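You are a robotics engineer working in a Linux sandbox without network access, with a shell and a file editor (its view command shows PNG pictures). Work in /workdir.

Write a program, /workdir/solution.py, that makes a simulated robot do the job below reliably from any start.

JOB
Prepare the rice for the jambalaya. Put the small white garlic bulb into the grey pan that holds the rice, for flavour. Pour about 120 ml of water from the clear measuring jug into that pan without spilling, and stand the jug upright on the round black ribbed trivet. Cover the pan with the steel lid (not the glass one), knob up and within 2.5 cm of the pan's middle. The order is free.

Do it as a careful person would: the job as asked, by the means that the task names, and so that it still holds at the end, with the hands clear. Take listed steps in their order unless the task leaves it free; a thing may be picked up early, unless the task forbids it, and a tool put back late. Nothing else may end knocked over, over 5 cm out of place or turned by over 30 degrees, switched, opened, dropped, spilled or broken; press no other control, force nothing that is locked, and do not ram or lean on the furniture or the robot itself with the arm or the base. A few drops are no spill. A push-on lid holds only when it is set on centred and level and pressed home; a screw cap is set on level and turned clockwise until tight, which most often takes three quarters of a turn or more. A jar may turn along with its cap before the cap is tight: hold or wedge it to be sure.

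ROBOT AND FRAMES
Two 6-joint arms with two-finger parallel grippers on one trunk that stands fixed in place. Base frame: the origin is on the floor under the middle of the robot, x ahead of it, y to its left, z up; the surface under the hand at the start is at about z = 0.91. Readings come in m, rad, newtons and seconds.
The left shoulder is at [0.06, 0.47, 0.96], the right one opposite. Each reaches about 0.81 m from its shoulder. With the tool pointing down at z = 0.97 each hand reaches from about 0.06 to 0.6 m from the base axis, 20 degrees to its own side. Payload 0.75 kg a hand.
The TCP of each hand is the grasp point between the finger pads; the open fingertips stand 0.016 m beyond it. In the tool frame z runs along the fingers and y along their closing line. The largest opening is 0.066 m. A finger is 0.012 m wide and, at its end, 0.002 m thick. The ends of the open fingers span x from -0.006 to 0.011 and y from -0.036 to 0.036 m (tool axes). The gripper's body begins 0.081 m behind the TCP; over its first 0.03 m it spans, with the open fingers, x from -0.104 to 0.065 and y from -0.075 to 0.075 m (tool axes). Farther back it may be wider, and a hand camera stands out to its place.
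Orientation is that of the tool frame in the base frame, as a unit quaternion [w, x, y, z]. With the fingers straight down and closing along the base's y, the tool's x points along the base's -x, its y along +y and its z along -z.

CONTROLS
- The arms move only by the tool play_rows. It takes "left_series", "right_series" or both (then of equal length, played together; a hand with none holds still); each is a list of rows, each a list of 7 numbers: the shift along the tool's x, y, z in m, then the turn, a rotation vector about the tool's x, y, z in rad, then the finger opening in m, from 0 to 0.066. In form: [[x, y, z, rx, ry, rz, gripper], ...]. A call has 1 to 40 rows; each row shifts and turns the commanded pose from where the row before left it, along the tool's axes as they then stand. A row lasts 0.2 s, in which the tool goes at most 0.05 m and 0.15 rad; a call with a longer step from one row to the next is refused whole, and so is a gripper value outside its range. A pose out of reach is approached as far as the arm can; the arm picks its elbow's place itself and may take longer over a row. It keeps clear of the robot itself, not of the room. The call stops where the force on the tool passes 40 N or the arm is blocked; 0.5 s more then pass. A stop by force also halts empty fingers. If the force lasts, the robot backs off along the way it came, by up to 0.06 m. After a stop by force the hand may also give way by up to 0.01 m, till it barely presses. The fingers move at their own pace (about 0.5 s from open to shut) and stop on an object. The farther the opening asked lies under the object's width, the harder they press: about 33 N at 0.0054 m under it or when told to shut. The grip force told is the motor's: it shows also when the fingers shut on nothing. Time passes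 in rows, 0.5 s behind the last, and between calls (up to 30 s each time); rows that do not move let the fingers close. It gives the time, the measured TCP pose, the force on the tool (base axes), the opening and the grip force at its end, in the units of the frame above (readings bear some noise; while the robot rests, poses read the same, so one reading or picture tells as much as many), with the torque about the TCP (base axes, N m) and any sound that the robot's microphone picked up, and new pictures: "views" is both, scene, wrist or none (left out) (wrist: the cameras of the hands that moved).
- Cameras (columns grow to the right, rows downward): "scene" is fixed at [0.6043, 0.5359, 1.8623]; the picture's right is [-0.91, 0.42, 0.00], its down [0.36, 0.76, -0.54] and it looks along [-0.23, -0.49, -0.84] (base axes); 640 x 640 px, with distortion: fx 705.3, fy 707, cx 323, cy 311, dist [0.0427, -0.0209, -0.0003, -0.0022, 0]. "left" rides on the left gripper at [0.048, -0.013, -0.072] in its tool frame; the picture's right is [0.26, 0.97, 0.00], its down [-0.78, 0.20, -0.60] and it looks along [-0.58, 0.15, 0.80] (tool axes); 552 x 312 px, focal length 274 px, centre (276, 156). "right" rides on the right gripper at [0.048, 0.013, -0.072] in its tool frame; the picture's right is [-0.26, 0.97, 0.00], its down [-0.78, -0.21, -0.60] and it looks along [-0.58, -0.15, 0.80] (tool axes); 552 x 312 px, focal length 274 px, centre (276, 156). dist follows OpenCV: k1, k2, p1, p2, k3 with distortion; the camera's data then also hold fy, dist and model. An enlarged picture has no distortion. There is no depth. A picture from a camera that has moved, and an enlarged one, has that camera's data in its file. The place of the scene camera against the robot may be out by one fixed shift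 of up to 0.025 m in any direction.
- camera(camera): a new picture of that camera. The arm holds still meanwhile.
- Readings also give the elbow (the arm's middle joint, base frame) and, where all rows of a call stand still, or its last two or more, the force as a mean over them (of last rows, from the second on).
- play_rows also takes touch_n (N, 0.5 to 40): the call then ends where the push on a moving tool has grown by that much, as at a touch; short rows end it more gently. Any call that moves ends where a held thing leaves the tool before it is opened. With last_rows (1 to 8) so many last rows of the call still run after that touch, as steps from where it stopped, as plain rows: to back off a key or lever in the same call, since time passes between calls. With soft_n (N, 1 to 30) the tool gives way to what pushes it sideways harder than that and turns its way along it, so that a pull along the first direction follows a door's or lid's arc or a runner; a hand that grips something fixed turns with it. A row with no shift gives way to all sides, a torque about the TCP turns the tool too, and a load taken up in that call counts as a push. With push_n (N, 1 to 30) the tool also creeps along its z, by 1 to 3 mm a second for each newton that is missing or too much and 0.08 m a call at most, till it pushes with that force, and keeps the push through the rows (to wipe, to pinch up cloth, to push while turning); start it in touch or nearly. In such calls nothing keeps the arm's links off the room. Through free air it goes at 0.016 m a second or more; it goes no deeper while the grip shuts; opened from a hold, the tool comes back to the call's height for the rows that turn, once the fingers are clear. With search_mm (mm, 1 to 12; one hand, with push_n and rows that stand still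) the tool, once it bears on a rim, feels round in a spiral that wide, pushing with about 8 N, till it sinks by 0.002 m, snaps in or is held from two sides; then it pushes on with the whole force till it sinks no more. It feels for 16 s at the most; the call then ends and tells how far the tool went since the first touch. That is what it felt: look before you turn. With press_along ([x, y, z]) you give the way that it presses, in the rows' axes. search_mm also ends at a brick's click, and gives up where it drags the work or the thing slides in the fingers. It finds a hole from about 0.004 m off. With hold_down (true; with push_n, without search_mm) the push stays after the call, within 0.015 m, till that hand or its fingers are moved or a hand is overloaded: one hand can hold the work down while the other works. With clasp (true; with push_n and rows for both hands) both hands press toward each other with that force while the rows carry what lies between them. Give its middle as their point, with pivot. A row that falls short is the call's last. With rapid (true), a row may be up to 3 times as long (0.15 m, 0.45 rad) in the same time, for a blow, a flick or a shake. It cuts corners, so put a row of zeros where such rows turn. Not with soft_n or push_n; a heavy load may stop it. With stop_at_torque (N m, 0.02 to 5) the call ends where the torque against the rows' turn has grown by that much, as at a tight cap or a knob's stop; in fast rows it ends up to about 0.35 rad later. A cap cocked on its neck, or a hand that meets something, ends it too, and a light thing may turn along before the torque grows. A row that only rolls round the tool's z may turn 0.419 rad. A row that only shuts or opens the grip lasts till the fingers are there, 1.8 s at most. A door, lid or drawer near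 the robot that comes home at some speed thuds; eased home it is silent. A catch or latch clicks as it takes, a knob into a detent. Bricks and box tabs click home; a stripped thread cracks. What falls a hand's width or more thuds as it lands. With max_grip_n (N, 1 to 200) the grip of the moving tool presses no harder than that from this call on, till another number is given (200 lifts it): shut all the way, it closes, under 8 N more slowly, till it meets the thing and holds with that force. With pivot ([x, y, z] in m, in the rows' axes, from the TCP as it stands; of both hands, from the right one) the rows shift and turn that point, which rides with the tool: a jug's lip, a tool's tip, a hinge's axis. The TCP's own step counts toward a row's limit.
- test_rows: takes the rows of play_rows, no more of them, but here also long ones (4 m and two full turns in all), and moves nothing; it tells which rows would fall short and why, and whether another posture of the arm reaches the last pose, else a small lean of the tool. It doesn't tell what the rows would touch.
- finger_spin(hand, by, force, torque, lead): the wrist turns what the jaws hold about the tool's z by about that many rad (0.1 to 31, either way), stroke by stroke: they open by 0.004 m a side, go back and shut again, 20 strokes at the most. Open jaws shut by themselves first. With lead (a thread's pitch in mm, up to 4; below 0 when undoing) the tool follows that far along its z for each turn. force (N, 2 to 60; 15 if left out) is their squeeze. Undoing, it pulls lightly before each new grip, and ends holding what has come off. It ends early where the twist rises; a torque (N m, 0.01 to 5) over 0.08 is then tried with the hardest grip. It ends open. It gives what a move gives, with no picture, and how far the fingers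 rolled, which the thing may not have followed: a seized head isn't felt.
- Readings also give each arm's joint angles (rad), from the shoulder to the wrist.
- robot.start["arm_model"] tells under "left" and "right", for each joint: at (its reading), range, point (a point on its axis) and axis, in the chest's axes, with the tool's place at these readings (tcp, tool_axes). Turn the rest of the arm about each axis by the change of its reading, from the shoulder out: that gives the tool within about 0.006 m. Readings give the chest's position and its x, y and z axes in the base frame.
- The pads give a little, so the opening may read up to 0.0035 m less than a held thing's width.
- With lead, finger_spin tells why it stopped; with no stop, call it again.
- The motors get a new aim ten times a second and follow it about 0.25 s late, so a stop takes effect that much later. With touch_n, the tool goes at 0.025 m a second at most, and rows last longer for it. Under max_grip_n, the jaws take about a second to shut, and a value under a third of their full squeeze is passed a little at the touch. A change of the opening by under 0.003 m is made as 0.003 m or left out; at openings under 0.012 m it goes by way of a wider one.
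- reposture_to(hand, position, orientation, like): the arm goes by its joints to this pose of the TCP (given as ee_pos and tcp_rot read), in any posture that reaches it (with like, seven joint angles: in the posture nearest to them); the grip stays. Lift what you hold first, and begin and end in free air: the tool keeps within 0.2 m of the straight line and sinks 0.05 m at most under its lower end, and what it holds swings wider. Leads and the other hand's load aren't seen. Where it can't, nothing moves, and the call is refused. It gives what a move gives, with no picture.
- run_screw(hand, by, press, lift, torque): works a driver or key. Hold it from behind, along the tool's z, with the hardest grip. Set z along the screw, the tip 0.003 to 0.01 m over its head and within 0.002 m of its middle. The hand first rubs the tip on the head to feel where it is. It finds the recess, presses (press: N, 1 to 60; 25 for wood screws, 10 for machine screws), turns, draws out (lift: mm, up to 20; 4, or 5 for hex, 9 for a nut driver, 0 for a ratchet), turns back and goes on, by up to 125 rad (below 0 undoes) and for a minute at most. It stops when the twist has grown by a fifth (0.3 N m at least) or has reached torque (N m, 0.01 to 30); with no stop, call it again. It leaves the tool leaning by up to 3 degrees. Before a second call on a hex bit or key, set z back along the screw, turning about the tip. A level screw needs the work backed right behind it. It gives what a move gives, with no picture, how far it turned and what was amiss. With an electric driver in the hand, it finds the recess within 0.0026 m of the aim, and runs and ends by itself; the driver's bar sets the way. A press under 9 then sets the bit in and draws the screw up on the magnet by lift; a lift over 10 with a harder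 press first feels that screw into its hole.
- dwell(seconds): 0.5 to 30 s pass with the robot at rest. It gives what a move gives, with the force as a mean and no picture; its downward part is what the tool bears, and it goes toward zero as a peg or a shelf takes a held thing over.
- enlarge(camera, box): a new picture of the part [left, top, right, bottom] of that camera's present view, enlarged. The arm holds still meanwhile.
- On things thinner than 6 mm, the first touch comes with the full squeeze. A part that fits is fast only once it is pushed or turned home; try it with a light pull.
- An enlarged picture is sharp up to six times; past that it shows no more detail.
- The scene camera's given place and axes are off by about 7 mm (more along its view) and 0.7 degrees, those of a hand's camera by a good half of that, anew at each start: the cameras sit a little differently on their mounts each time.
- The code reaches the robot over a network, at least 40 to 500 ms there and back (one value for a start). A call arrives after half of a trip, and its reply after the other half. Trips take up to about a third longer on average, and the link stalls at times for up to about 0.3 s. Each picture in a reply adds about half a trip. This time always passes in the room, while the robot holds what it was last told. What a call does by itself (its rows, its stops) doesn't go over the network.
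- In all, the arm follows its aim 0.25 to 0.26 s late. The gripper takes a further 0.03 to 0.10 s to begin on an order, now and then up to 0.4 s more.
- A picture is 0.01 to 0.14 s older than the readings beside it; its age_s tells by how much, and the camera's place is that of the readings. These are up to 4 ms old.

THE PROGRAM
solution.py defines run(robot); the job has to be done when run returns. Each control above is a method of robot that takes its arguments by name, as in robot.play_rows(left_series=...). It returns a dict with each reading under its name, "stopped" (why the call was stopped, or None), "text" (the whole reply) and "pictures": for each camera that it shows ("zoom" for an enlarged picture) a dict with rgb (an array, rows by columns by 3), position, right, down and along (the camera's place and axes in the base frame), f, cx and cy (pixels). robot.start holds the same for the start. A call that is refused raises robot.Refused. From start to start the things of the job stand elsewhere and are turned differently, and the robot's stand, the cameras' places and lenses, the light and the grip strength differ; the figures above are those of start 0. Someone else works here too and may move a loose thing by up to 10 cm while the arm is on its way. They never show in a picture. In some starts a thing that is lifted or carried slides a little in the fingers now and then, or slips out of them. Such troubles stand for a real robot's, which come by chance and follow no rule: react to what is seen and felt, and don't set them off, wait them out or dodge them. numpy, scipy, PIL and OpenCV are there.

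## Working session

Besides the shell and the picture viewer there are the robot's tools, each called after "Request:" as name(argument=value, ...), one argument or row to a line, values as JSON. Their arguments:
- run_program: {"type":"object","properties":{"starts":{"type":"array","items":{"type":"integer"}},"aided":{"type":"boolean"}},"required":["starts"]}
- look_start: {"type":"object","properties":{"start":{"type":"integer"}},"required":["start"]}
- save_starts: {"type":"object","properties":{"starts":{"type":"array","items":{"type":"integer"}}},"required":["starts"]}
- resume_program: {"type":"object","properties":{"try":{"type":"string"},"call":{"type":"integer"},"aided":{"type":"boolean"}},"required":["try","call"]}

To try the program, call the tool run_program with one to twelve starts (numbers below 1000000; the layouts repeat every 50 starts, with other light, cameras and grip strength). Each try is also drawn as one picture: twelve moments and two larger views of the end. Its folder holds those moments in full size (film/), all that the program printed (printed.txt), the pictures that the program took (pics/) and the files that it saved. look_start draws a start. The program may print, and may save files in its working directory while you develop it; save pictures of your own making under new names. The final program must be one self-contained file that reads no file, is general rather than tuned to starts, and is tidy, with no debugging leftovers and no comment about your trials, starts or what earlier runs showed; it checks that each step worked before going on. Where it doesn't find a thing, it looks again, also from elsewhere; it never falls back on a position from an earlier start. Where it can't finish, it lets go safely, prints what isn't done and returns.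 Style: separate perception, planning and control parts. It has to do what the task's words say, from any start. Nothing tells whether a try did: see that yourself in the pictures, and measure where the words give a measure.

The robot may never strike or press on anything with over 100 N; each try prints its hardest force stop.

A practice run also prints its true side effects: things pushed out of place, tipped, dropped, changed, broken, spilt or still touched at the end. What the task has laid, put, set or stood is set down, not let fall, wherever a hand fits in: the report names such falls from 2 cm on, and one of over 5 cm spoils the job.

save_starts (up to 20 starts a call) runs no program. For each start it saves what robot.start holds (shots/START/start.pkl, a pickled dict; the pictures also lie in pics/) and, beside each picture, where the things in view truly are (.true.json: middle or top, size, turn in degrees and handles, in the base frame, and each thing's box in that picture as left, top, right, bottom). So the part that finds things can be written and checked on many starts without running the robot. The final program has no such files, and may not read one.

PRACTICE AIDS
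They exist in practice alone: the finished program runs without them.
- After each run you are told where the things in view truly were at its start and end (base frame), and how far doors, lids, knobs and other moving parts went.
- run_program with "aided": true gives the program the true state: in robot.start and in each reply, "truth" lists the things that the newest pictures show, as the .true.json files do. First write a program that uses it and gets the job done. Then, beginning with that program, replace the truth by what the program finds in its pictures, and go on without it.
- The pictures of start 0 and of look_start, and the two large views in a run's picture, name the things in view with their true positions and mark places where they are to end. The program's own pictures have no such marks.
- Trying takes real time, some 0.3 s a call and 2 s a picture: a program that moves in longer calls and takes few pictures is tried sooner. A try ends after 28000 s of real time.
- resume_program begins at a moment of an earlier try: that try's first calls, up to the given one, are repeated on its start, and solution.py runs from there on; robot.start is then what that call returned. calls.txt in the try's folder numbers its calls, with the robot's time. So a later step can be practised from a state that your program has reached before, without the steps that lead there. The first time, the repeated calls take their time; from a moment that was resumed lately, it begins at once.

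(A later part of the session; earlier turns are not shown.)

```bash
cd /workdir && cat src/p0_head.py src/p5_plan.py
```

```text
"""Prepare the rice: water and garlic into the pan, jug onto the trivet, steel lid on the pan.

The file has four parts: perception (outline models fitted to pictures), planning (arm
kinematics and choice of poses), control (motion of one arm) and the job itself.
Lengths are in metres, angles in radians and volumes in millilitres.
"""
from dataclasses import dataclass
from functools import cached_property, lru_cache

import cv2
import numpy as np
from scipy.spatial.transform import Rotation

COUNTER = 0.91
UP = np.array([0.0, 0.0, 1.0])
rad = np.radians


class Trouble(Exception):
    """The job cannot be carried on."""


class Setback(Trouble):
    """A step went wrong in a way that another attempt may mend."""


def unit(vector):
    return np.asarray(vector, float) / np.linalg.norm(vector)


def turn(rotvec):
    return cv2.Rodrigues(np.asarray(rotvec, float))[0]


def rotvec_of(rotation):
    return Rotation.from_matrix(rotation).as_rotvec()


def yawed(angle):
    return turn(UP * angle)


def level_direction(angle):
    return np.array([np.cos(angle), np.sin(angle), 0.0])


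def bearing(vector):
    return np.arctan2(vector[1], vector[0])


def wrapped(angle):
    return (angle + np.pi) % (2 * np.pi) - np.pi


def righting(rotation):
    """The least turn that stands a frame's z upright."""
    axis = np.cross(rotation[:, 2], UP)
    return turn(axis * np.arccos(np.clip(rotation[2, 2], -1, 1)) / max(np.linalg.norm(axis), 1e-9))


def level_distance(a, b):
    return np.hypot(a[0] - b[0], a[1] - b[1])


@dataclass(frozen=True)
class Pose:
    """A place and an orientation; calling it takes points from its frame to the outer one."""
    at: np.ndarray
    axes: np.ndarray

    def __call__(self, points):
        return np.asarray(points) @ self.axes.T + self.at

    def __matmul__(self, other):
        return Pose(self(other.at), self.axes @ other.axes)

    def inverse(self):
        return Pose(-self.axes.T @ self.at, self.axes.T)

    def shifted(self, shift):
        return Pose(self.at + shift, self.axes)

    def advanced(self, distance):
        return self.shifted(self.axes[:, 2] * distance)

    def turned(self, rotation, pivot):
        return Pose(pivot + rotation @ (self.at - pivot), rotation @ self.axes)

    def towards(self, other, share):
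        swing = rotvec_of(other.axes @ self.axes.T)
        return Pose(self.at + share * (other.at - self.at), turn(share * swing) @ self.axes)

    def gap_to(self, other):
        """Distance and angle to another pose."""
        return np.linalg.norm(other.at - self.at), np.linalg.norm(rotvec_of(other.axes @ self.axes.T))

    @property
    def yaw(self):
        return bearing(self.axes[:, 0])

    @property
    def tilt(self):
        return np.arccos(np.clip(self.axes[2, 2], -1, 1))




# ======================================================================================
# Planning: kinematics, clearance and the choice of poses
# ======================================================================================

UPPER_ARM, FOREARM, HAND_LENGTH, ELBOW_BEND = 0.3059, 0.3, 0.1997, 0.1965
JOINT_LOW = np.array([-2.96, -1.815, 0.035, -2.96, -1.83, -2.96])
JOINT_HIGH = np.array([2.96, 1.22, 3.1, 2.96, 2.199, 2.96])
EASY_REACH, FULL_REACH = 0.582, 0.601  # from shoulder to wrist
TRAVEL_HEIGHT = COUNTER + 0.22  # of an empty hand
CARRY_HEIGHT = COUNTER + PAN_HEIGHT + 0.04  # of the underside of a carried thing
FULLY_OPEN, HANDLE_OPENING = 0.066, 0.031
WRIST_GIVE = rad(3.5)
HOVER = 0.04  # the height from which a thing is lowered
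PAD = np.array([0.003, 0.0, 0.0])  # the middle between the finger pads, in the tool frame
WATER_WANTED, TRIAL_POUR = 120, 65
SIDE_SIGN = {"left": 1, "right": -1}


def shoulder_of(side):
    return np.array([0.06, 0.47 * SIDE_SIGN[side], 0.96])


def tool_axes(heading, lean):
    """Fingers that close level, swung from straight down toward a heading."""
    return yawed(heading) @ np.diag([-1.0, 1.0, -1.0]) @ turn([0, -lean, 0])


def gripping(point, heading, lean, beyond=0.0, roll=0.0):
    """The tool pose that has its pads on a point, or some way beyond it."""
    axes = tool_axes(heading, lean) @ yawed(roll)
    return Pose(point - axes @ PAD, axes).advanced(beyond)


def parking_pose(side):
    return Pose(np.array([0.23, 0.58 * SIDE_SIGN[side], COUNTER + 0.27]), tool_axes(0.0, 0.0))


def joint_angles(side, places, axes):
    """Joint angles for many tool poses, with the wrist bent forward, and the wrist's place from the shoulder."""
    wrist = places - axes[:, :, 2] * HAND_LENGTH - shoulder_of(side)
    span = np.clip(np.linalg.norm(wrist, axis=1), 0.05, UPPER_ARM + FOREARM - 1e-6)
    swing = np.arctan2(wrist[:, 1], wrist[:, 0])
    lift = (np.arctan2(np.hypot(wrist[:, 0], wrist[:, 1]), wrist[:, 2]) - ELBOW_BEND
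            - np.arccos((UPPER_ARM ** 2 + span ** 2 - FOREARM ** 2) / (2 * UPPER_ARM * span)))
    elbow = np.pi + ELBOW_BEND - np.arccos((UPPER_ARM ** 2 + FOREARM ** 2 - span ** 2) / (2 * UPPER_ARM * FOREARM))
    rest = Rotation.from_euler("ZY", np.column_stack([swing, lift + elbow])).inv().as_matrix() @ axes
    roll, spin = np.arctan2(rest[:, 1, 2], rest[:, 0, 2]), np.arctan2(rest[:, 2, 1], -rest[:, 2, 0])
    pitch, mirror = np.arccos(np.clip(rest[:, 2, 2], -1, 1)), -SIDE_SIGN[side]
    return np.column_stack([mirror * swing, lift, elbow, mirror * roll, pitch, mirror * spin]), wrist


def wrist_reach(lift, elbow):
    """How far the wrist lies out from the shoulder and above it."""
    upper, fore = lift + ELBOW_BEND, lift + elbow
    return UPPER_ARM * np.sin(upper) + FOREARM * np.sin(fore), UPPER_ARM * np.cos(upper) + FOREARM * np.cos(fore)


def tool_poses(side, joints):
    """The tool poses for many sets of joint angles, with the elbow kept from straightening out."""
    swing, lift, elbow, roll, pitch, spin = (joints * [-SIDE_SIGN[side], 1, 1, -SIDE_SIGN[side], 1, -SIDE_SIGN[side]]).T
    excess = np.maximum(ELBOW_BEND + 0.1 - elbow, 0)
    lift, elbow = lift - excess / 2, elbow + excess
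    out, up = wrist_reach(lift, elbow)
    axes = (Rotation.from_euler("ZY", np.column_stack([swing, lift + elbow]))
            * Rotation.from_euler("ZYZ", np.column_stack([roll, pitch, spin]))).as_matrix()
    wrist = np.column_stack([out * np.cos(swing), out * np.sin(swing), up]) + shoulder_of(side)
    return [Pose(at, each).advanced(HAND_LENGTH) for at, each in zip(wrist, axes)]


def in_steps(route, distance, angle):
    """Places and axes along a route of poses, no farther apart than a distance and an angle."""
    places, axes = [route[0].at[None]], [route[0].axes[None]]
    for a, b in zip(route, route[1:]):
        swing = rotvec_of(b.axes @ a.axes.T)
        count = int(max(np.linalg.norm(b.at - a.at) / distance, np.linalg.norm(swing) / angle)) + 1
        shares = np.arange(1, count + 1)[:, None] / count
        places.append(a.at + shares * (b.at - a.at))
        axes.append(Rotation.from_rotvec(shares * swing).as_matrix() @ a.axes)
    return np.concatenate(places), np.concatenate(axes)


def penalty(value, fine, fatal):
    """Nothing while a value is fine, up to 1 as it nears the fatal one, and infinite beyond."""
    share = (value - fine) / (fatal - fine)
    return np.inf if share > 1 else max(share, 0.0) ** 2


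@lru_cache(maxsize=None)
def hand_points(opening):
    """Points along all edges of the hand's blocks."""
    edges = []
    for front, back in hand_blocks(opening):
        edges += [*zip(front, back), *zip(front, np.roll(front, 1, axis=0)), *zip(back, np.roll(back, 1, axis=0))]
    return np.concatenate([line(a, b, int(np.linalg.norm(b - a) / 0.012) + 2) for a, b in edges])


def clearance(points, obstacles):
    """The least distance from some points to upright cylinders and tubes on the counter."""
    least = np.inf
    for obstacle in obstacles:
        radial = np.hypot(points[..., 0] - obstacle.x, points[..., 1] - obstacle.y)
        beside = np.maximum(radial - obstacle.radius, obstacle.hollow - radial)
        above = points[..., 2] - COUNTER - obstacle.top
        gaps = np.hypot(np.maximum(beside, 0), np.maximum(above, 0)) + np.minimum(np.maximum(beside, above), 0)
        least = min(least, gaps.min())
    return least


@dataclass
class Load:
    """A thing in the fingers."""
    shape: Shape
    opening: float  # of the fingers when they are clear of it
    held_at: np.ndarray  # the TCP in the thing's frame
    axes: np.ndarray  # the thing's axes in the tool frame

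    @classmethod
    def taken(cls, shape, opening, thing, tool):
        """The jug turns in the grip till its handle lies flat on the pads, and its weight bends the wrist."""
        if shape is JUG:
            thing = thing.turned(yawed(wrapped(2 * (bearing(tool.axes[:, 1]) - thing.yaw)) / 2), tool.at)
            thing = thing.turned(turn(WRIST_GIVE * np.cross(UP, tool.axes[:, 2] - thing.axes[:, 0])), tool.at)
        return cls(shape, opening, thing.inverse()(tool.at), tool.axes.T @ thing.axes)

    @property
    def in_tool(self):
        return Pose(-self.axes @ self.held_at, self.axes)

    def tool_for(self, thing):
        return thing @ self.in_tool.inverse()


@dataclass
class Plan:
    cost: float
    route: list  # tool poses; the last is the goal
    thing: Pose = None  # where the held thing is at the goal


def cheapest(plans):
    return min(plans, key=lambda plan: plan.cost)


def pouring_pose(pan, heading, tilt):
    """The jug, tilted about its lip, which comes in over the pan as the jug's belly lifts."""
    degrees = np.degrees(tilt)
    back = np.interp(degrees, [0, 25, 45], [0.125, 0.08, 0.025])
    height = np.interp(degrees, [0, 25, 42, 60], [0.135, 0.125, 0.092, 0.065])
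    axes = yawed(heading) @ turn([0, -tilt, 0])
    return Pose(pan.at + back * level_direction(heading) + UP * (PAN_HEIGHT + height) - axes @ JUG_LIP, axes)


def water_kept(tilt):
    """How much water the jug can hold at a tilt."""
    heights = np.linspace(JUG_FLOOR, JUG_HEIGHT, 200)
    radii = 0.0474 + 0.07 * heights
    chord = np.clip((-0.064 + (JUG_HEIGHT - heights) / np.tan(tilt)) / radii, -1, 1)
    areas = radii ** 2 * (np.arcsin(chord) + chord * np.sqrt(1 - chord ** 2) + np.pi / 2)
    return 1e6 * areas.mean() * (JUG_HEIGHT - JUG_FLOOR)


def tilt_keeping(volume):
    tilts = rad(np.arange(85.0, 15.0, -0.5))
    return np.interp(volume, [water_kept(tilt) for tilt in tilts], tilts)


class Dosing:
    """Chooses the tilt for each round of pouring from what the rounds before it have given."""

    def __init__(self, volume):
        self.at_first = self.volume = volume
        self.last_tilt, self.tilt_error = None, None

    @property
    def poured(self):
        return self.at_first - self.volume

    @property
    def missing(self):
        return WATER_WANTED - self.poured

    def note(self, volume):
        if self.last_tilt and self.volume - volume > 12:
            self.tilt_error = tilt_keeping(volume) - self.last_tilt
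        elif self.last_tilt and self.tilt_error is not None:
            self.tilt_error = min(self.tilt_error, tilt_keeping(volume) - self.last_tilt)
        self.volume = volume

    def next_tilt(self):
        if self.tilt_error is not None:
            return tilt_keeping(self.volume - self.missing) - self.tilt_error
        if self.last_tilt:
            return self.last_tilt + rad(2.5)
        return tilt_keeping(self.volume - min(self.missing, TRIAL_POUR)) - rad(1)


class Planner:
    """Chooses routes for one arm among the things as they now stand."""

    def __init__(self, side, offset, twist, world, eye):
        self.side, self.offset, self.twist, self.world, self.eye = side, offset, twist, world, eye
        self.shoulder = shoulder_of(side) + offset

    def strain(self, places, axes):
        joints, wrist = joint_angles(self.side, places - self.offset, axes @ self.twist.T)
        jumps = np.abs(np.diff(joints, axis=0, prepend=joints[:1]))
        span = np.linalg.norm(wrist, axis=1).max()
        return (penalty(span, EASY_REACH, FULL_REACH) + 0.3 * penalty(span, 0.52, FULL_REACH)
                + penalty(np.hypot(wrist[:, 0], wrist[:, 1]).min(), 0.18, 0.11)
                + penalty(np.minimum(joints - JOINT_LOW, JOINT_HIGH - joints).min(), 0.3, 0.05)
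                + 2 * penalty(joints[:, 4].min(), 0.5, 0.15) + penalty(jumps.max(), 0.5, 1.0) + 0.015 * jumps.sum())

    def cost(self, route, opening, load=None, besides=None, room=0.035):
        """How awkward a route is for the arm, and how close it takes hand and load to other things."""
        places, axes = in_steps(route, 0.025, 0.12)
        cost = self.strain(places, axes)
        if cost == np.inf:
            return cost
        points = hand_points(opening)
        if load:
            points = np.concatenate([points, load.in_tool(load.shape.hull)])
        points = (points @ axes.transpose(0, 2, 1) + places[:, None]).astype(np.float32)
        obstacles = self.world.obstacles(besides=load.shape if load else besides)
        lowest = points[:, :len(hand_points(opening)), 2].min() - COUNTER
        return cost + 2 * penalty(clearance(points, obstacles), room, 0.002) + penalty(lowest, 0.008, 0.0)

    def heading_to(self, place):
        return bearing(place - self.shoulder)

    def wrist_of(self, pose):
        return pose(-HAND_LENGTH * self.twist[2])

    def overreach(self, pose):
        """How much too far out the wrist lies for an easy reach."""
        wrist = self.wrist_of(pose) - self.shoulder
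        return max(np.hypot(wrist[0], wrist[1]) - np.sqrt(max(EASY_REACH ** 2 - wrist[2] ** 2, 0.04)), 0.0)

    def raised(self, pose, rise):
        """A pose lifted, and drawn toward the shoulder as far as an easy reach needs."""
        pose = pose.shifted(UP * max(rise, 0.0))
        return pose.shifted(-self.overreach(pose) * level_direction(self.heading_to(self.wrist_of(pose))))

    def between(self, a, b):
        """Poses on the way from one to another that keep within an easy reach."""
        return [self.raised(a.towards(b, share), 0.0) for share in (0.25, 0.5, 0.75)]

    def leaning_for_reach(self, point, heading, roll, stretch):
        """The most upright tool pose at a point that the arm reaches with at most this much overreach."""
        poses = (gripping(point, heading, lean, roll=roll) for lean in rad(np.arange(0, 80, 1.5)))
        return next((pose for pose in poses if self.overreach(pose) <= stretch), gripping(point, heading, rad(80)))

    def viewpoint(self, point, mount):
        """A pose from which the hand's camera looks down at a point."""
        axes = tool_axes(self.heading_to(point), rad(6))
        pose = Pose(point - axes @ (mount.at + 0.29 * mount.axes[:, 2]), axes)
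        return self.raised(pose, TRAVEL_HEIGHT - pose.at[2])

    def travel(self, start, goal):
        """A route for the empty hand, over everything; it may turn the hand first or last."""
        up, over = (self.raised(pose, TRAVEL_HEIGHT - pose.at[2]) for pose in (start, goal))
        halfway = (up.at + over.at) / 2
        vias = [self.between(up, over)] + [[self.raised(Pose(halfway, tool_axes(self.heading_to(halfway) + rad(swing), rad(35))), 0)]
                       for swing in (-60, 0, 60)]
        routes = [[start, up, *via, over, goal] for via in vias]
        return cheapest(Plan(self.cost(route[1:], FULLY_OPEN, room=0.02), route) for route in routes)

    def lift(self, tool, load):
        rise = CARRY_HEIGHT - (tool @ load.in_tool)(load.shape.hull)[:, 2].min()
        return [tool, tool.shifted(UP * np.clip(rise, 0, 0.015)), self.raised(tool, rise)]

    def carry(self, start, goal, load):
        """A route with a load, which first goes up over the other things."""
        *rising, up = self.lift(start, load)
        over = self.lift(goal, load)[-1]
        routes = [[up, *self.between(up, over), over, goal], [up, goal]]
        return cheapest(Plan(self.cost(route, load.opening, load), rising + route) for route in routes)

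    def best_grasp(self, start, shape, approaches, opening, afterwards):
        """Of several (cost, approach) pairs, the one that best suits the way there and what follows."""
        rated = []
        for cost, approach in approaches:
            load = Load.taken(shape, opening, self.world[shape], approach[-1])
            cost += self.cost(approach, opening, besides=shape) + self.cost(self.lift(approach[-1], load), opening, load)
            rated.append((cost, approach, load))
        best = Plan(np.inf, [])
        for cost, approach, load in sorted(rated, key=lambda each: each[0]):
            if cost >= best.cost:
                break
            way = self.travel(start, approach[0])
            if cost + way.cost < best.cost:
                later = afterwards(self.lift(approach[-1], load)[-1], load)
                best = cheapest([best, Plan(cost + way.cost + later, way.route[:-1] + approach)])
        return best

    def approaches_from_above(self, point, leans, beyond):
        for lean in rad(leans):
            for swing in rad([0, -20, 20, -40, 40, -65, 65]):
                grasp = gripping(point, self.heading_to(point) + swing, lean, beyond(lean))
                yield 0.3 * lean + 0.1 * abs(swing), [grasp.advanced(-0.11), grasp.advanced(-0.04), grasp]

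    def approaches_to_handle(self):
        """The fingers swoop in from the side, to close on the flat faces of the handle."""
        jug = self.world[JUG]
        point = jug(handle_middle(0.096))
        for side in (1, -1):
            for swing in rad([6, 11, 16]):
                heading = jug.yaw + side * (np.pi / 2 + swing)
                for lean in rad([57, 63, 69, 76, 83]):
                    grasp = gripping(point, heading, lean, 0.006)
                    yield (abs(lean - rad(67)) + 3 * abs(swing - rad(11)),
                           [gripping(point, heading, lean - rad(28), -0.125), grasp.advanced(-0.045), grasp])

    def garlic_grasp(self, start):
        waist = self.world[GARLIC](UP * GARLIC_WAIST)
        approaches = self.approaches_from_above(waist, [10, 25, 40, 55], lambda lean: -0.007)
        return self.best_grasp(start, GARLIC, approaches, FULLY_OPEN, lambda tool, load: 0.0)

    def lid_grasp(self, start):
        """The fingers take the knob as deep as the lid's dome lets them."""
        knob, leans = self.world[LID](UP * KNOB_UNDERSIDE), [15, 25, 35, 43, 50, 56, 62, 68]
        approaches = self.approaches_from_above(knob, leans, lambda lean: 0.007 * np.sin(lean) ** 2)
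        return self.best_grasp(start, LID, approaches, FULLY_OPEN,
                               lambda tool, load: self.set_down(tool, load, self.world.lid_seat).cost)

    def jug_grasp(self, start):
        def afterwards(tool, load):
            pour = self.pour(tool, load)
            return pour.cost + self.set_down(pour.route[-1], load, self.world.jug_seat).cost

        return self.best_grasp(start, JUG, self.approaches_to_handle(), HANDLE_OPENING, afterwards)

    def deepest_in_pan(self, spot, heading, roll):
        """The lowest pose over a spot in the pan at which the hand, even if a little off, misses the rim."""
        play = np.array([[-0.004], [0.0], [0.004]]) * level_direction(heading)
        obstacles = self.world.obstacles(besides=GARLIC)
        for height in np.arange(PAN_FLOOR + GARLIC_WAIST + 0.007, PAN_HEIGHT + 0.02, 0.003):
            pose = self.leaning_for_reach(spot + UP * height, heading, roll, 0.016)
            if clearance(pose(hand_points(FULLY_OPEN)) + play[:, None], obstacles) > 0:
                break
        return pose

    def into_pan(self, start, load):
        """The route over the pan, and down to the lowest place that the hand can take the garlic to.

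        Where the hand has to lean far, it goes deeper when it is rolled over by half a turn.
        """
        pan, up, plans = self.world[PAN], self.lift(start, load), []
        for roll, swing in rad([(0, 0), (0, 25), (0, -25), (180, 9), (180, -9), (180, 18), (180, -18)]):
            heading = self.heading_to(pan.at) + swing
            for aside in np.arange(-0.016, 0.025, 0.008):
                spot = pan.at + aside * level_direction(heading)
                bottom = self.deepest_in_pan(spot, heading, roll)
                entry = self.leaning_for_reach(spot + UP * (PAN_HEIGHT + 0.07), heading, roll, 0.005)
                route = [*up, *self.between(up[-1], entry), entry, bottom]
                cost = self.cost(route[2:-1], FULLY_OPEN, load) + 100 * (bottom.at[2] - COUNTER)
                plans.append(Plan(cost + 5 * abs(aside) + 0.25 * start.gap_to(entry)[1], route))
        return cheapest(plans)

    def peek_at_pan(self, entry, mount):
        """A pose near the entry from which the hand's camera sees the rim all round the garlic."""
        sight = entry.axes @ mount.axes[:, 2]
        return self.raised(Pose(self.world[PAN](UP * PAN_HEIGHT) + sight * 0.06 / min(sight[2], -0.5), entry.axes), 0)

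    def hidden_share(self, tool, thing, shape):
        """How much of a held thing the hand hides from the scene camera."""
        rays = thing(shape.hull) - self.eye
        hand = tool(hand_points(HANDLE_OPENING)) - self.eye
        along = rays @ hand.T / np.linalg.norm(rays, axis=1)[:, None]
        aside = (hand ** 2).sum(axis=1) - along ** 2
        return ((aside < 0.018 ** 2) & (along < np.linalg.norm(rays, axis=1)[:, None])).any(axis=1).mean()

    def pour(self, start, load):
        """The route to the place beside the pan from which the jug is best tipped."""
        plans = []
        for heading in rad(np.arange(0, 360, 12)):
            jugs = [pouring_pose(self.world[PAN], heading, rad(tilt)) for tilt in (0, 25, 45, 60, 72)]
            sweep = [load.tool_for(jug) for jug in jugs]
            cost = self.cost(sweep, HANDLE_OPENING, load, room=0.012)
            if cost < np.inf:
                way = self.carry(start, sweep[0], load)
                plans.append(Plan(cost + way.cost + self.hidden_share(sweep[0], jugs[0], JUG), way.route, jugs[0]))
        return cheapest(plans + [Plan(np.inf, [start])])

    def set_down(self, start, load, seat):
        """The route to a pose just over a seat, with the thing turned so that the hand can leave."""
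        plans = []
        for heading in rad(np.arange(0, 360, 12)):
            thing = Pose(seat + UP * HOVER, yawed(heading))
            hover = load.tool_for(thing)
            down = hover.shifted(-UP * HOVER)
            cost = self.cost([hover, down, down.advanced(-0.07)], load.opening, besides=load.shape, room=0.025)
            if cost < np.inf:
                way = self.carry(start, hover, load)
                plans.append(Plan(cost + way.cost, way.route, thing))
        return cheapest(plans + [Plan(np.inf, [start])])
```

```bash
cd /workdir && cat src/p6_arm.py
```

```text
# ======================================================================================
# Control: one arm
# ======================================================================================

ROW_TIME, MOST_ROWS, ROW_SHIFT, ROW_TURN = 0.2, 40, 0.048, 0.145
BRISK, STEADY, GENTLE = (0.16, 0.6), (0.1, 0.45), (0.035, 0.2)  # speeds of shift and of turn
# How far the joints trail their commands, turning backward and forward, and how a full jug adds to it.
FRICTION = np.array([[0.0, -0.036, -0.008, -0.003, -0.011, 0.0], [0.0, 0.0, 0.009, 0.005, 0.002, 0.0]])
JUG_SAG = np.array([0.0, -0.015, -0.007, 0.0, 0.0, 0.0])
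NUDGE = np.array([0.002, 0.008, 0.004, 0.003, 0.003, 0.003])  # what a joint that sticks is given more
STRETCHED = 1.2  # an elbow angle; when it is straighter, friction alone can read as a hard push


def eased(route, speed):
    """One pose for each row along a route, with a soft start and a soft end."""
    places, axes = in_steps(route, speed[0] * ROW_TIME / 4, speed[1] * ROW_TIME / 4)
    index, last, poses = 0, len(places) - 1, []
    while index < last:
        index += min(4, len(poses) + 1, max((last - index + 1) // 2, 1))
        poses.append(Pose(places[index], axes[index]))
    return poses


class Leads:
    """How far each joint's command has to be ahead of it; every move teaches this anew."""

    def __init__(self):
        self.edges = FRICTION.copy()

    @staticmethod
    def weights(joints):
        """The shoulder's friction grows with the reach that it bears."""
        return np.array([1, max(wrist_reach(joints[1], joints[2])[0], 0.15) / 0.45, 1, 1, 1, 1])

    def along(self, path, lead):
        """Commands for a path of joint angles, which begins with this lead, and the way each joint turns last."""
        turning, slack, commands = np.zeros(6), path[0], []
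        for joints in path[1:]:
            beyond = joints - slack - np.clip(joints - slack, -0.0015, 0.0015)
            turning, slack = np.where(beyond == 0, turning, np.sign(beyond)), slack + beyond
            wanted = np.where(turning > 0, self.edges[1], self.edges[0]) * self.weights(joints)
            lead = lead + np.clip(wanted - lead, -0.03, 0.03) * np.abs(turning)
            commands.append(joints + lead)
        return np.array(commands), turning

    def learn(self, path, turning, reached):
        """With the wrist nearly straight, roll and spin do the same, and only their sum tells anything."""
        error = wrapped(path[-1] - reached)
        doubtful = error[3] / (1 + (np.sin(reached[4]) / 0.3) ** 2)
        error = wrapped(error + doubtful * np.array([0, 0, 0, -1, 0, np.cos(reached[4])]))
        stuck = (np.abs(reached - path[0]) < 0.002) & (error * turning > 0.003)
        change = (0.8 * error + stuck * turning * NUDGE) / self.weights(reached)
        self.edges = np.clip(self.edges + change * [turning < 0, turning > 0], FRICTION - 0.05, FRICTION + 0.03)


class Arm:
    """Moves one hand by poses in the world.

    The motors' reading is off from the true pose by an offset and a twist, which sightings
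    correct. The reading in turn trails the command, which the leads make up for.
    """

    def __init__(self, robot, side):
        self.robot, self.side = robot, side
        self.read(robot.start)
        self.command, self.opening, self.leads = self.reading, FULLY_OPEN, Leads()
        self.offset, self.twist = np.zeros(3), np.eye(3)
        self.load, self.grip_width, self.offset_when_empty = None, 0.0, self.offset
        picture = robot.start["pictures"][side]
        self.reported_mount = self.reading.inverse() @ View.reported_camera(picture)
        self.mount = camera_mount(picture, self.reading, self.width)

    def read(self, reply):
        w, x, y, z = reply[f"{self.side}_tcp_rot"]
        self.reading = Pose(np.array(reply[f"{self.side}_ee_pos"]), Rotation.from_quat([x, y, z, w]).as_matrix())
        self.width = reply[f"{self.side}_gripper_width"]
        self.elbow = np.array(reply[f"{self.side}_elbow"])

    @property
    def tool(self):
        return Pose(self.reading.at + self.offset, self.reading.axes @ self.twist)

    @property
    def held(self):
        return self.tool @ self.load.in_tool

    def correct_to(self, tool):
        self.offset, self.twist = tool.at - self.reading.at, self.reading.axes.T @ tool.axes

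    def joints_of(self, readings):
        places, axes = np.array([each.at for each in readings]), np.array([each.axes for each in readings])
        return joint_angles(self.side, places, axes)[0]

    def blocks(self):
        """Corners of the convex parts of hand and arm."""
        cube = 0.03 * np.array([[x, y, z] for x in (-1, 1) for y in (-1, 1) for z in (-1, 1)])
        joints = [self.tool.advanced(-HAND_LENGTH).at, self.elbow + self.offset, shoulder_of(self.side) + self.offset]
        return ([self.tool(block.reshape(-1, 3)) for block in hand_blocks(self.width)]
                + [np.concatenate([a + cube, b + cube]) for a, b in zip(joints, joints[1:])])

    def view(self):
        """A new picture from the hand's camera, without the fingers and what they hold."""
        picture = self.robot.camera(camera=self.side)["pictures"][self.side]
        self.reading = View.reported_camera(picture) @ self.reported_mount.inverse()
        view = View(picture, self.tool @ self.mount)
        for side in (1, -1):
            view.hide(self.tool(np.concatenate([finger_corners(self.width, side, z) for z in (0.016, -0.045, -0.07)])))
        if self.load:
            view.hide(self.held(self.load.shape.hull))
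        return view

    def rows_for(self, commands):
        rows = []
        for before, after in zip([self.command] + commands, commands):
            distance, angle = before.gap_to(after)
            count = int(max(distance / ROW_SHIFT, angle / ROW_TURN)) + 1
            for part in range(count):
                begin, end = (before.towards(after, share / count) for share in (part, part + 1))
                step = begin.inverse() @ end
                rows.append(([*step.at.tolist(), *rotvec_of(step.axes).tolist(), self.opening], end))
        return rows

    def play(self, commands):
        """Send rows through these commanded poses; gives the reason if they were cut short."""
        rows = self.rows_for(commands)
        for first in range(0, len(rows), MOST_ROWS):
            series, ends = zip(*rows[first:first + MOST_ROWS])
            reply = self.robot.play_rows(**{f"{self.side}_series": list(series)})
            self.read(reply)
            hitch = reply["stopped"] or ("out of reach" if "is now the measured" in reply["text"] else None)
            self.command = self.reading if hitch else ends[-1]
            if self.load and self.width < 0.4 * self.grip_width:
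                raise Setback(f"the {self.forget_load().shape.name} slipped out of the fingers")
            if hitch:
                return hitch
        return None

    def follow(self, poses, learn):
        readings = [Pose(pose.at - self.offset, pose.axes @ self.twist.T) for pose in poses]
        commanded, *path = self.joints_of([self.command, self.reading] + readings)
        commands, turning = self.leads.along(path, commanded - path[0])
        hitch = self.play(tool_poses(self.side, commands))
        if learn and not hitch:
            self.leads.learn(path, turning, self.joints_of([self.reading])[0])
        return hitch

    def move(self, route, speed, rest=1, learn=True):
        """Go along a route. A stop that only the friction of a stretched arm set off is no reason to give up."""
        for _ in range(6):
            poses = eased([self.tool] + route, speed)
            hitch = self.follow(poses + poses[-1:] * max(rest, 3 - len(poses)), learn)
            if not hitch:
                return
            if self.joints_of([self.reading])[0, 2] > STRETCHED:
                break
            gaps = [distance + 0.1 * angle for distance, angle in map(self.tool.gap_to, poses)]
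            route = poses[min(int(np.argmin(gaps)) + 1, len(poses) - 1):]
        raise Setback(f"the {self.side} arm did not get through: {hitch}")

    def settle(self, goal, tolerance):
        for _ in range(3):
            distance, angle = self.tool.gap_to(goal)
            if distance < tolerance and angle < 10 * tolerance:
                return
            self.move([goal], GENTLE)

    def go(self, route, speed, tolerance):
        self.move(route, speed)
        self.settle(route[-1], tolerance)
        distance, angle = self.tool.gap_to(route[-1])
        if distance > 0.02 + tolerance or angle > rad(9):
            raise Setback(f"the {self.side} hand did not get where it was sent")

    def lower(self, goal):
        """Let the load down till something bears it, which shows as the hand stays behind; then rest it there."""
        self.move([goal.shifted(UP * 0.018)], (0.045, 0.25), learn=False)
        free = self.tool.at[2] - goal.at[2] - 0.018
        for depth in np.arange(0.004, 0.04, 0.007):
            self.move([goal.shifted(-UP * depth)], (0.02, 0.2), learn=False)
            if level_distance(self.tool.at, goal.at) > 0.025 or self.tool.gap_to(goal)[1] > rad(9):
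                raise Setback(f"the {self.side} hand strayed on its way down")
            if self.tool.at[2] - goal.at[2] + depth - free > 0.005:
                joints = self.joints_of([self.reading])
                at_rest = tool_poses(self.side, joints + 0.4 * FRICTION.sum(axis=0) * Leads.weights(joints[0]))[0]
                self.play([self.command.towards(at_rest, 0.5), at_rest])
                return
        raise Setback(f"nothing bears the {self.load.shape.name}")

    def set_fingers(self, opening):
        self.opening = opening
        self.play([self.command])

    def grip(self, load, thinnest):
        self.set_fingers(0.0)
        if self.width < thinnest:
            raise Setback(f"the fingers missed the {load.shape.name}")
        self.load, self.grip_width, self.offset_when_empty = load, self.width, self.offset

    def forget_load(self):
        load, self.load, self.offset, self.leads = self.load, None, self.offset_when_empty, Leads()
        self.opening = load.opening
        return load

    def release(self):
        self.forget_load()
        self.play([self.command])
        self.play([self.command] * 2)
```

```bash
cd /workdir && cat src/p7_job.py
```

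```text
# ======================================================================================
# The job
# ======================================================================================

ATTEMPTS = 5
CLOSE_ENOUGH, TOO_LITTLE = 9, 22  # by how much the water may fall short while pouring, and at the end
GRIPS = {GARLIC: (Planner.garlic_grasp, FULLY_OPEN, 0.03), LID: (Planner.lid_grasp, FULLY_OPEN, 0.015),
         JUG: (Planner.jug_grasp, HANDLE_OPENING, 0.003)}  # the plan, the opening and the least width of a hold


class Job:
    def __init__(self, robot):
        self.robot, self.world = robot, World()
        self.left, self.right = self.arms = Arm(robot, "left"), Arm(robot, "right")
        self.scene = SceneCamera(robot, self.world, self.arms)
        self.world_shift = np.zeros(3)  # of the world against the robot's own frame
        self.twist_over_pan = np.eye(3)
        self.taken_from, self.waiting_pose, self.dosing = {}, {}, None

    def planner(self, arm):
        return Planner(arm.side, arm.offset, arm.twist, self.world, self.scene.eye)

    @staticmethod
    def route_of(plan, purpose):
        if plan.cost == np.inf:
            raise Setback(f"there is no clear way to {purpose}")
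        return plan.route[1:]

    # ---- getting about

    def travel(self, arm, goal):
        arm.move(self.planner(arm).travel(arm.tool, goal).route[1:], BRISK)

    def carry(self, arm, goal):
        plan = self.planner(arm).carry(arm.tool, goal, arm.load)
        arm.go(self.route_of(plan, f"carry the {arm.load.shape.name}"), STEADY, 0.006)

    def stand_by(self, arm):
        """Take an empty hand to the side, and a full one back over the place of its load."""
        goal = self.waiting_pose[arm.side] if arm.load else parking_pose(arm.side)
        if arm.tool.gap_to(goal)[0] > 0.07:
            (self.carry if arm.load else self.travel)(arm, goal)

    def look_down_at(self, arm, point):
        self.travel(arm, self.planner(arm).viewpoint(point, arm.mount))

    # ---- looking

    def search_with_hands(self, shape):
        for x, y in [(0.42, 0.15), (0.42, -0.2), (0.42, 0.38), (0.42, -0.4), (0.62, 0.2), (0.62, -0.25)]:
            arm = self.left if y > 0 else self.right
            if arm.load:
                continue
            self.look_down_at(arm, np.array([x, y, COUNTER]))
            view = arm.view()
            self.stand_by(arm)
            found = self.world.candidates(view, JUG_BODY if shape is JUG else shape, 0.025, 0.04)
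            sighting = found[0] if found and found[0].merit > 0.62 else None
            if sighting and shape is JUG:
                sighting = with_heading(view, sighting.pose)
            if sighting:
                self.world.poses[shape] = Pose(sighting.pose.at * [1, 1, 0] + UP * COUNTER, yawed(sighting.pose.yaw))
                self.scene.confirm(shape, self.world[shape])
                return True
        return False

    def find(self, shape):
        """Bring a thing's place up to date: by a close look, a wide one, or from the hands."""
        if shape in self.world.poses and self.scene.confirm(shape, self.world[shape], 0.4):
            return
        for arm in self.arms:
            self.stand_by(arm)
        if not (self.scene.find(shape) or self.search_with_hands(shape)):
            raise Setback(f"the {shape.name} is nowhere to be seen")

    def still_there(self, shape):
        if self.scene.drift(shape) > 0.008:
            raise Setback(f"the {shape.name} is not where it was")

    def calibrate(self, arm, angle):
        """See all standing things from the hand, and take any difference for an error of the arm."""
        sighting = register(arm.view(), self.world.poses, arm.tool.at, angle)
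        if sighting and level_distance(sighting.pose(arm.tool.at), arm.tool.at) < 0.035:
            arm.correct_to(sighting.pose.inverse() @ arm.tool)

    def home_in(self, arm, shape, across, tilt=0.002):
        """See one thing from the hand, and take the difference for an error of the arm."""
        known, view = self.world[shape], arm.view()
        self.world.hide_others(view, shape, known)
        sighting = locate(view, shape, known, across, min(across, 0.025), tilt, least=0.35)
        if sighting:
            arm.correct_to(known @ sighting.pose.inverse() @ arm.tool)
        else:
            self.still_there(shape)

    def measure_load(self, arm):
        """Correct the arm and the hold by how the scene camera sees the held thing; gives view and sighting."""
        load = arm.load
        view, sighting = self.scene.sight_held(load.shape, arm.held)
        if sighting:
            drop = (arm.tool.at - sighting.pose(load.held_at))[2]
            load.held_at = load.held_at + UP * max(drop - 0.01, 0.0)
            arm.correct_to(Pose(sighting.pose(load.held_at), arm.tool.axes))
            load.axes = arm.tool.axes.T @ sighting.pose.axes
        return view, sighting

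    # ---- picking up

    def check_from_close(self, arm, shape, across):
        """Close up, the clear jug shows too little of itself to the hand's camera."""
        if shape is JUG:
            self.still_there(shape)
        else:
            self.home_in(arm, shape, across)

    def approach(self, arm, shape):
        """Look at a thing from above, choose a grasp and go to its start; gives the three poses of the way in."""
        self.find(shape)
        arm.offset, arm.opening = self.world_shift, FULLY_OPEN
        arm.twist = self.twist_over_pan if arm is self.left else np.eye(3)
        self.look_down_at(arm, self.world[shape](UP * shape.height / 2))
        if shape is GARLIC:
            self.home_in(arm, shape, 0.045)
        else:
            self.calibrate(arm, rad(8))
        choose_grasp = GRIPS[shape][0]
        *way, standoff, near, grasp = self.route_of(choose_grasp(self.planner(arm), arm.tool), f"the {shape.name}")
        arm.go([*way, standoff], BRISK, 0.005)
        if shape is LID:
            self.calibrate(arm, rad(4))
        self.check_from_close(arm, shape, 0.022)
        return standoff, near, grasp

    def close_in(self, arm, shape, near, grasp):
        _, opening, thinnest = GRIPS[shape]
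        arm.opening = min(opening + 0.012, FULLY_OPEN)
        arm.go([near], STEADY, 0.003)
        self.check_from_close(arm, shape, 0.014)
        arm.go([near.towards(grasp, 0.42)], GENTLE, 0.003)
        arm.opening = opening
        arm.go([grasp], GENTLE, 0.003)
        self.check_from_close(arm, shape, 0.01)
        arm.settle(grasp, 0.004)
        arm.grip(Load.taken(shape, opening, self.world[shape], arm.tool), thinnest)

    def try_hold(self, arm):
        """Lift the load a little. The grip on the knob narrows when that slides toward the fingers' edge."""
        shape = arm.load.shape
        _, free, self.waiting_pose[arm.side] = self.planner(arm).lift(arm.tool, arm.load)
        if shape is JUG:
            arm.leads.edges = arm.leads.edges + JUG_SAG
        arm.move([free.towards(self.waiting_pose[arm.side], 0.2)], GENTLE)
        if shape is LID and arm.grip_width - arm.width > 0.0015:
            raise Setback(f"the {shape.name} slides in the fingers")

    def pick(self, arm, shape):
        standoff, near, grasp = self.approach(arm, shape)
        try:
            self.close_in(arm, shape, near, grasp)
            self.try_hold(arm)
        except Setback:
            if arm.load:
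                arm.lower(grasp)
                arm.release()
            arm.set_fingers(GRIPS[shape][1])
            arm.move([near, standoff], STEADY)
            raise
        self.taken_from[shape] = self.world.poses.pop(shape).at
        if shape is JUG:
            self.measure_load(arm)

    # ---- setting down

    def hold_at(self, arm, pose_for):
        """Bring the held thing, as the scene camera sees it, to the pose that goes with its present heading."""
        for _ in range(3):
            self.measure_load(arm)
            goal = pose_for(arm.held.yaw)
            distance, angle = arm.held.gap_to(goal)
            if distance > 0.004 or angle > rad(1.5):
                arm.go([arm.load.tool_for(goal)], GENTLE, 0.003)
            if distance < 0.015 and angle < rad(4):
                break
        return goal

    def set_down(self, arm, seat, support=None):
        shape = arm.load.shape
        plan = self.planner(arm).set_down(arm.tool, arm.load, seat)
        arm.go(self.route_of(plan, f"the place for the {shape.name}"), STEADY, 0.006)
        seated = self.hold_at(arm, lambda heading: Pose(seat + UP * HOVER, yawed(heading))).shifted(-UP * HOVER)
        hover = arm.tool
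        try:
            if support:
                self.still_there(support)
            arm.lower(arm.load.tool_for(seated))
            if support:
                self.still_there(support)
        except Setback:
            arm.move([hover], GENTLE)
            raise
        arm.release()
        self.world.poses[shape] = seated
        arm.move([arm.tool.advanced(-0.06)], (0.05, 0.2))
        self.stand_by(arm)

    def check_seated(self, shape, seat, tolerance):
        pose = self.scene.confirm(shape, self.world[shape], 0.4)
        if not pose:
            raise Setback(f"the {shape.name} is not where it was set down")
        if level_distance(self.world[shape].at, seat) > tolerance or pose.tilt > rad(8):
            raise Setback(f"the {shape.name} does not sit well")

    # ---- pouring

    def water_in_hand(self):
        """The water in the held jug. While that is hard to make out, the jug is shown in other places."""
        arm, readings = self.right, []
        for place in (None, self.planner(arm).raised(arm.tool, 0.035), self.waiting_pose[arm.side]):
            if place:
                self.carry(arm, place)
            view, sighting = self.scene.sight_held(JUG, arm.held)
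            if sighting:
                readings.append((sighting.snugness, water_in(view, sighting.pose)))
                if sighting.snugness > CLEARLY_SEEN:
                    break
        if not readings:
            raise Setback("the jug in the hand cannot be made out")
        return max(readings)[1]

    def tip(self, heading, tilt):
        """Tip the jug over the pan, hold it till the stream has died down, and right it. Gives the tilt reached."""
        arm = self.right

        def sweep(end):
            tilts = np.linspace(arm.held.tilt, end, int(abs(end - arm.held.tilt) / rad(4)) + 2)[1:]
            return [arm.load.tool_for(pouring_pose(self.world[PAN], heading, each)) for each in tilts]

        try:
            brimming = sweep(min(tilt_keeping(self.dosing.volume), tilt) - rad(9))
            arm.go(brimming, (0.07, rad(13)), 0.008)
            self.still_there(PAN)
            arm.move(sweep(tilt - rad(1.5)), (0.03, rad(4)))
            arm.move(sweep(tilt), (0.03, rad(3)), rest=12)
            return arm.held.tilt
        finally:
            if arm.load:
                arm.move(sweep(0.0), (0.07, rad(14)), rest=4)

    def pour(self):
        """Pour in rounds; the water's level shows what each has given, and so how far to tip the jug next."""
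        arm = self.right
        self.find(PAN)
        arm.go(self.route_of(self.planner(arm).pour(arm.tool, arm.load), "the side of the pan"), STEADY, 0.006)
        upright = self.hold_at(arm, lambda heading: pouring_pose(self.world[PAN], heading, 0.0))
        for _ in range(6):
            volume = self.water_in_hand()
            self.dosing = self.dosing or Dosing(volume)
            self.dosing.note(volume)
            if self.dosing.missing < CLOSE_ENOUGH:
                return
            if arm.held.gap_to(upright)[0] > 0.025:
                self.carry(arm, arm.load.tool_for(upright))
            tilt, self.dosing.last_tilt = self.dosing.next_tilt(), None
            self.dosing.last_tilt = self.tip(upright.yaw, tilt)
        raise Trouble("too little water came out of the jug")

    # ---- the steps

    def survey(self):
        """Find everything, then learn from a look into the pan how the world lies against the robot."""
        for arm in self.arms:
            self.stand_by(arm)
        for shape in (PAN, LID, TRIVET, JUG, GARLIC):
            self.find(shape)
        self.world.note_jars(self.scene.view_of(self.scene.picture), 0.027)
        self.world.note_jars(self.right.view(), 0.04)
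        self.look_down_at(self.left, self.world[PAN](UP * PAN_HEIGHT / 2))
        self.home_in(self.left, PAN, 0.075, 0.07)
        self.calibrate(self.left, rad(6))
        self.still_there(PAN)
        self.world_shift, self.twist_over_pan = self.left.offset, self.left.twist

    def garlic_in_pan(self):
        """Look into the pan; the part of its floor that the rim hides counts if the counter is bare."""
        self.look_down_at(self.left, self.world[PAN](UP * PAN_HEIGHT / 2))
        self.calibrate(self.left, rad(6))
        inside = garlic_shows_in(self.left.view(), self.world[PAN])
        self.stand_by(self.left)
        return inside or not self.scene.find(GARLIC)

    def add_garlic(self):
        arm = self.left
        if not arm.load:
            if GARLIC in self.taken_from and GARLIC not in self.world.poses and self.garlic_in_pan():
                return
            self.pick(arm, GARLIC)
        self.find(PAN)
        arm.offset, arm.twist = self.world_shift, self.twist_over_pan
        *way, entry, _ = self.route_of(self.planner(arm).into_pan(arm.tool, arm.load), "the pan")
        arm.go([*way, self.planner(arm).peek_at_pan(entry, arm.mount)], (0.12, 0.6), 0.012)
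        self.calibrate(arm, rad(6))
        *way, entry, bottom = self.route_of(self.planner(arm).into_pan(arm.tool, arm.load), "the pan")
        arm.go([*way, entry], STEADY, 0.005)
        self.still_there(PAN)
        try:
            arm.go([entry.towards(bottom, 0.3)], STEADY, 0.004)
            self.still_there(PAN)
            arm.lower(bottom)
            self.still_there(PAN)
            arm.release()
        finally:
            arm.move([entry.shifted(UP * 0.015)], (0.05, 0.3))
        if not self.garlic_in_pan():
            raise Setback("the garlic is not in the pan")

    def add_water(self):
        """Pour, stand the jug on the trivet, and read its scale once more as it stands."""
        if not self.right.load:
            self.pick(self.right, JUG)
        if not self.dosing or self.dosing.missing >= CLOSE_ENOUGH:
            self.pour()
        self.find(TRIVET)
        self.set_down(self.right, self.world.jug_seat, TRIVET)
        self.world.water = self.dosing.volume
        self.check_seated(JUG, self.world.jug_seat, 0.035)
        print(f"Water poured into the pan: {self.dosing.at_first - self.world.water:.0f} ml")
        if self.world.water - self.dosing.volume + self.dosing.missing > TOO_LITTLE:
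            self.dosing.volume, self.dosing.last_tilt, self.dosing.tilt_error = self.world.water, None, None
            raise Setback("too little water is in the pan")

    def cover_pan(self):
        if not self.left.load:
            self.pick(self.left, LID)
        self.find(PAN)
        self.set_down(self.left, self.world.lid_seat, PAN)
        self.check_seated(LID, self.world.lid_seat, 0.015)

    def attempt(self, step):
        for _ in range(ATTEMPTS - 1):
            try:
                return step()
            except Setback as setback:
                print(f"Trying again, because {setback}.")
        return step()

    def wind_up(self):
        """Put back whatever is still held, and take the hands away."""
        for arm in self.arms:
            try:
                if arm.load:
                    self.set_down(arm, self.taken_from[arm.load.shape])
                self.stand_by(arm)
            except (Trouble, self.robot.Refused) as trouble:
                print(f"The {arm.side} arm stays where it is, because {trouble}.")


def run(robot):
    job = Job(robot)
    steps = [("find the things", job.survey), ("put the garlic into the pan", job.add_garlic),
             ("pour the water and stand the jug on the trivet", job.add_water), ("cover the pan", job.cover_pan)]
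    for number, (_, step) in enumerate(steps):
        try:
            job.attempt(step)
        except (Trouble, robot.Refused) as trouble:
            print(f"Stopping, because {trouble}. Not done: " + ", ".join(name for name, _ in steps[number:]) + ".")
            job.wind_up()
            return
    print("Done.")
```

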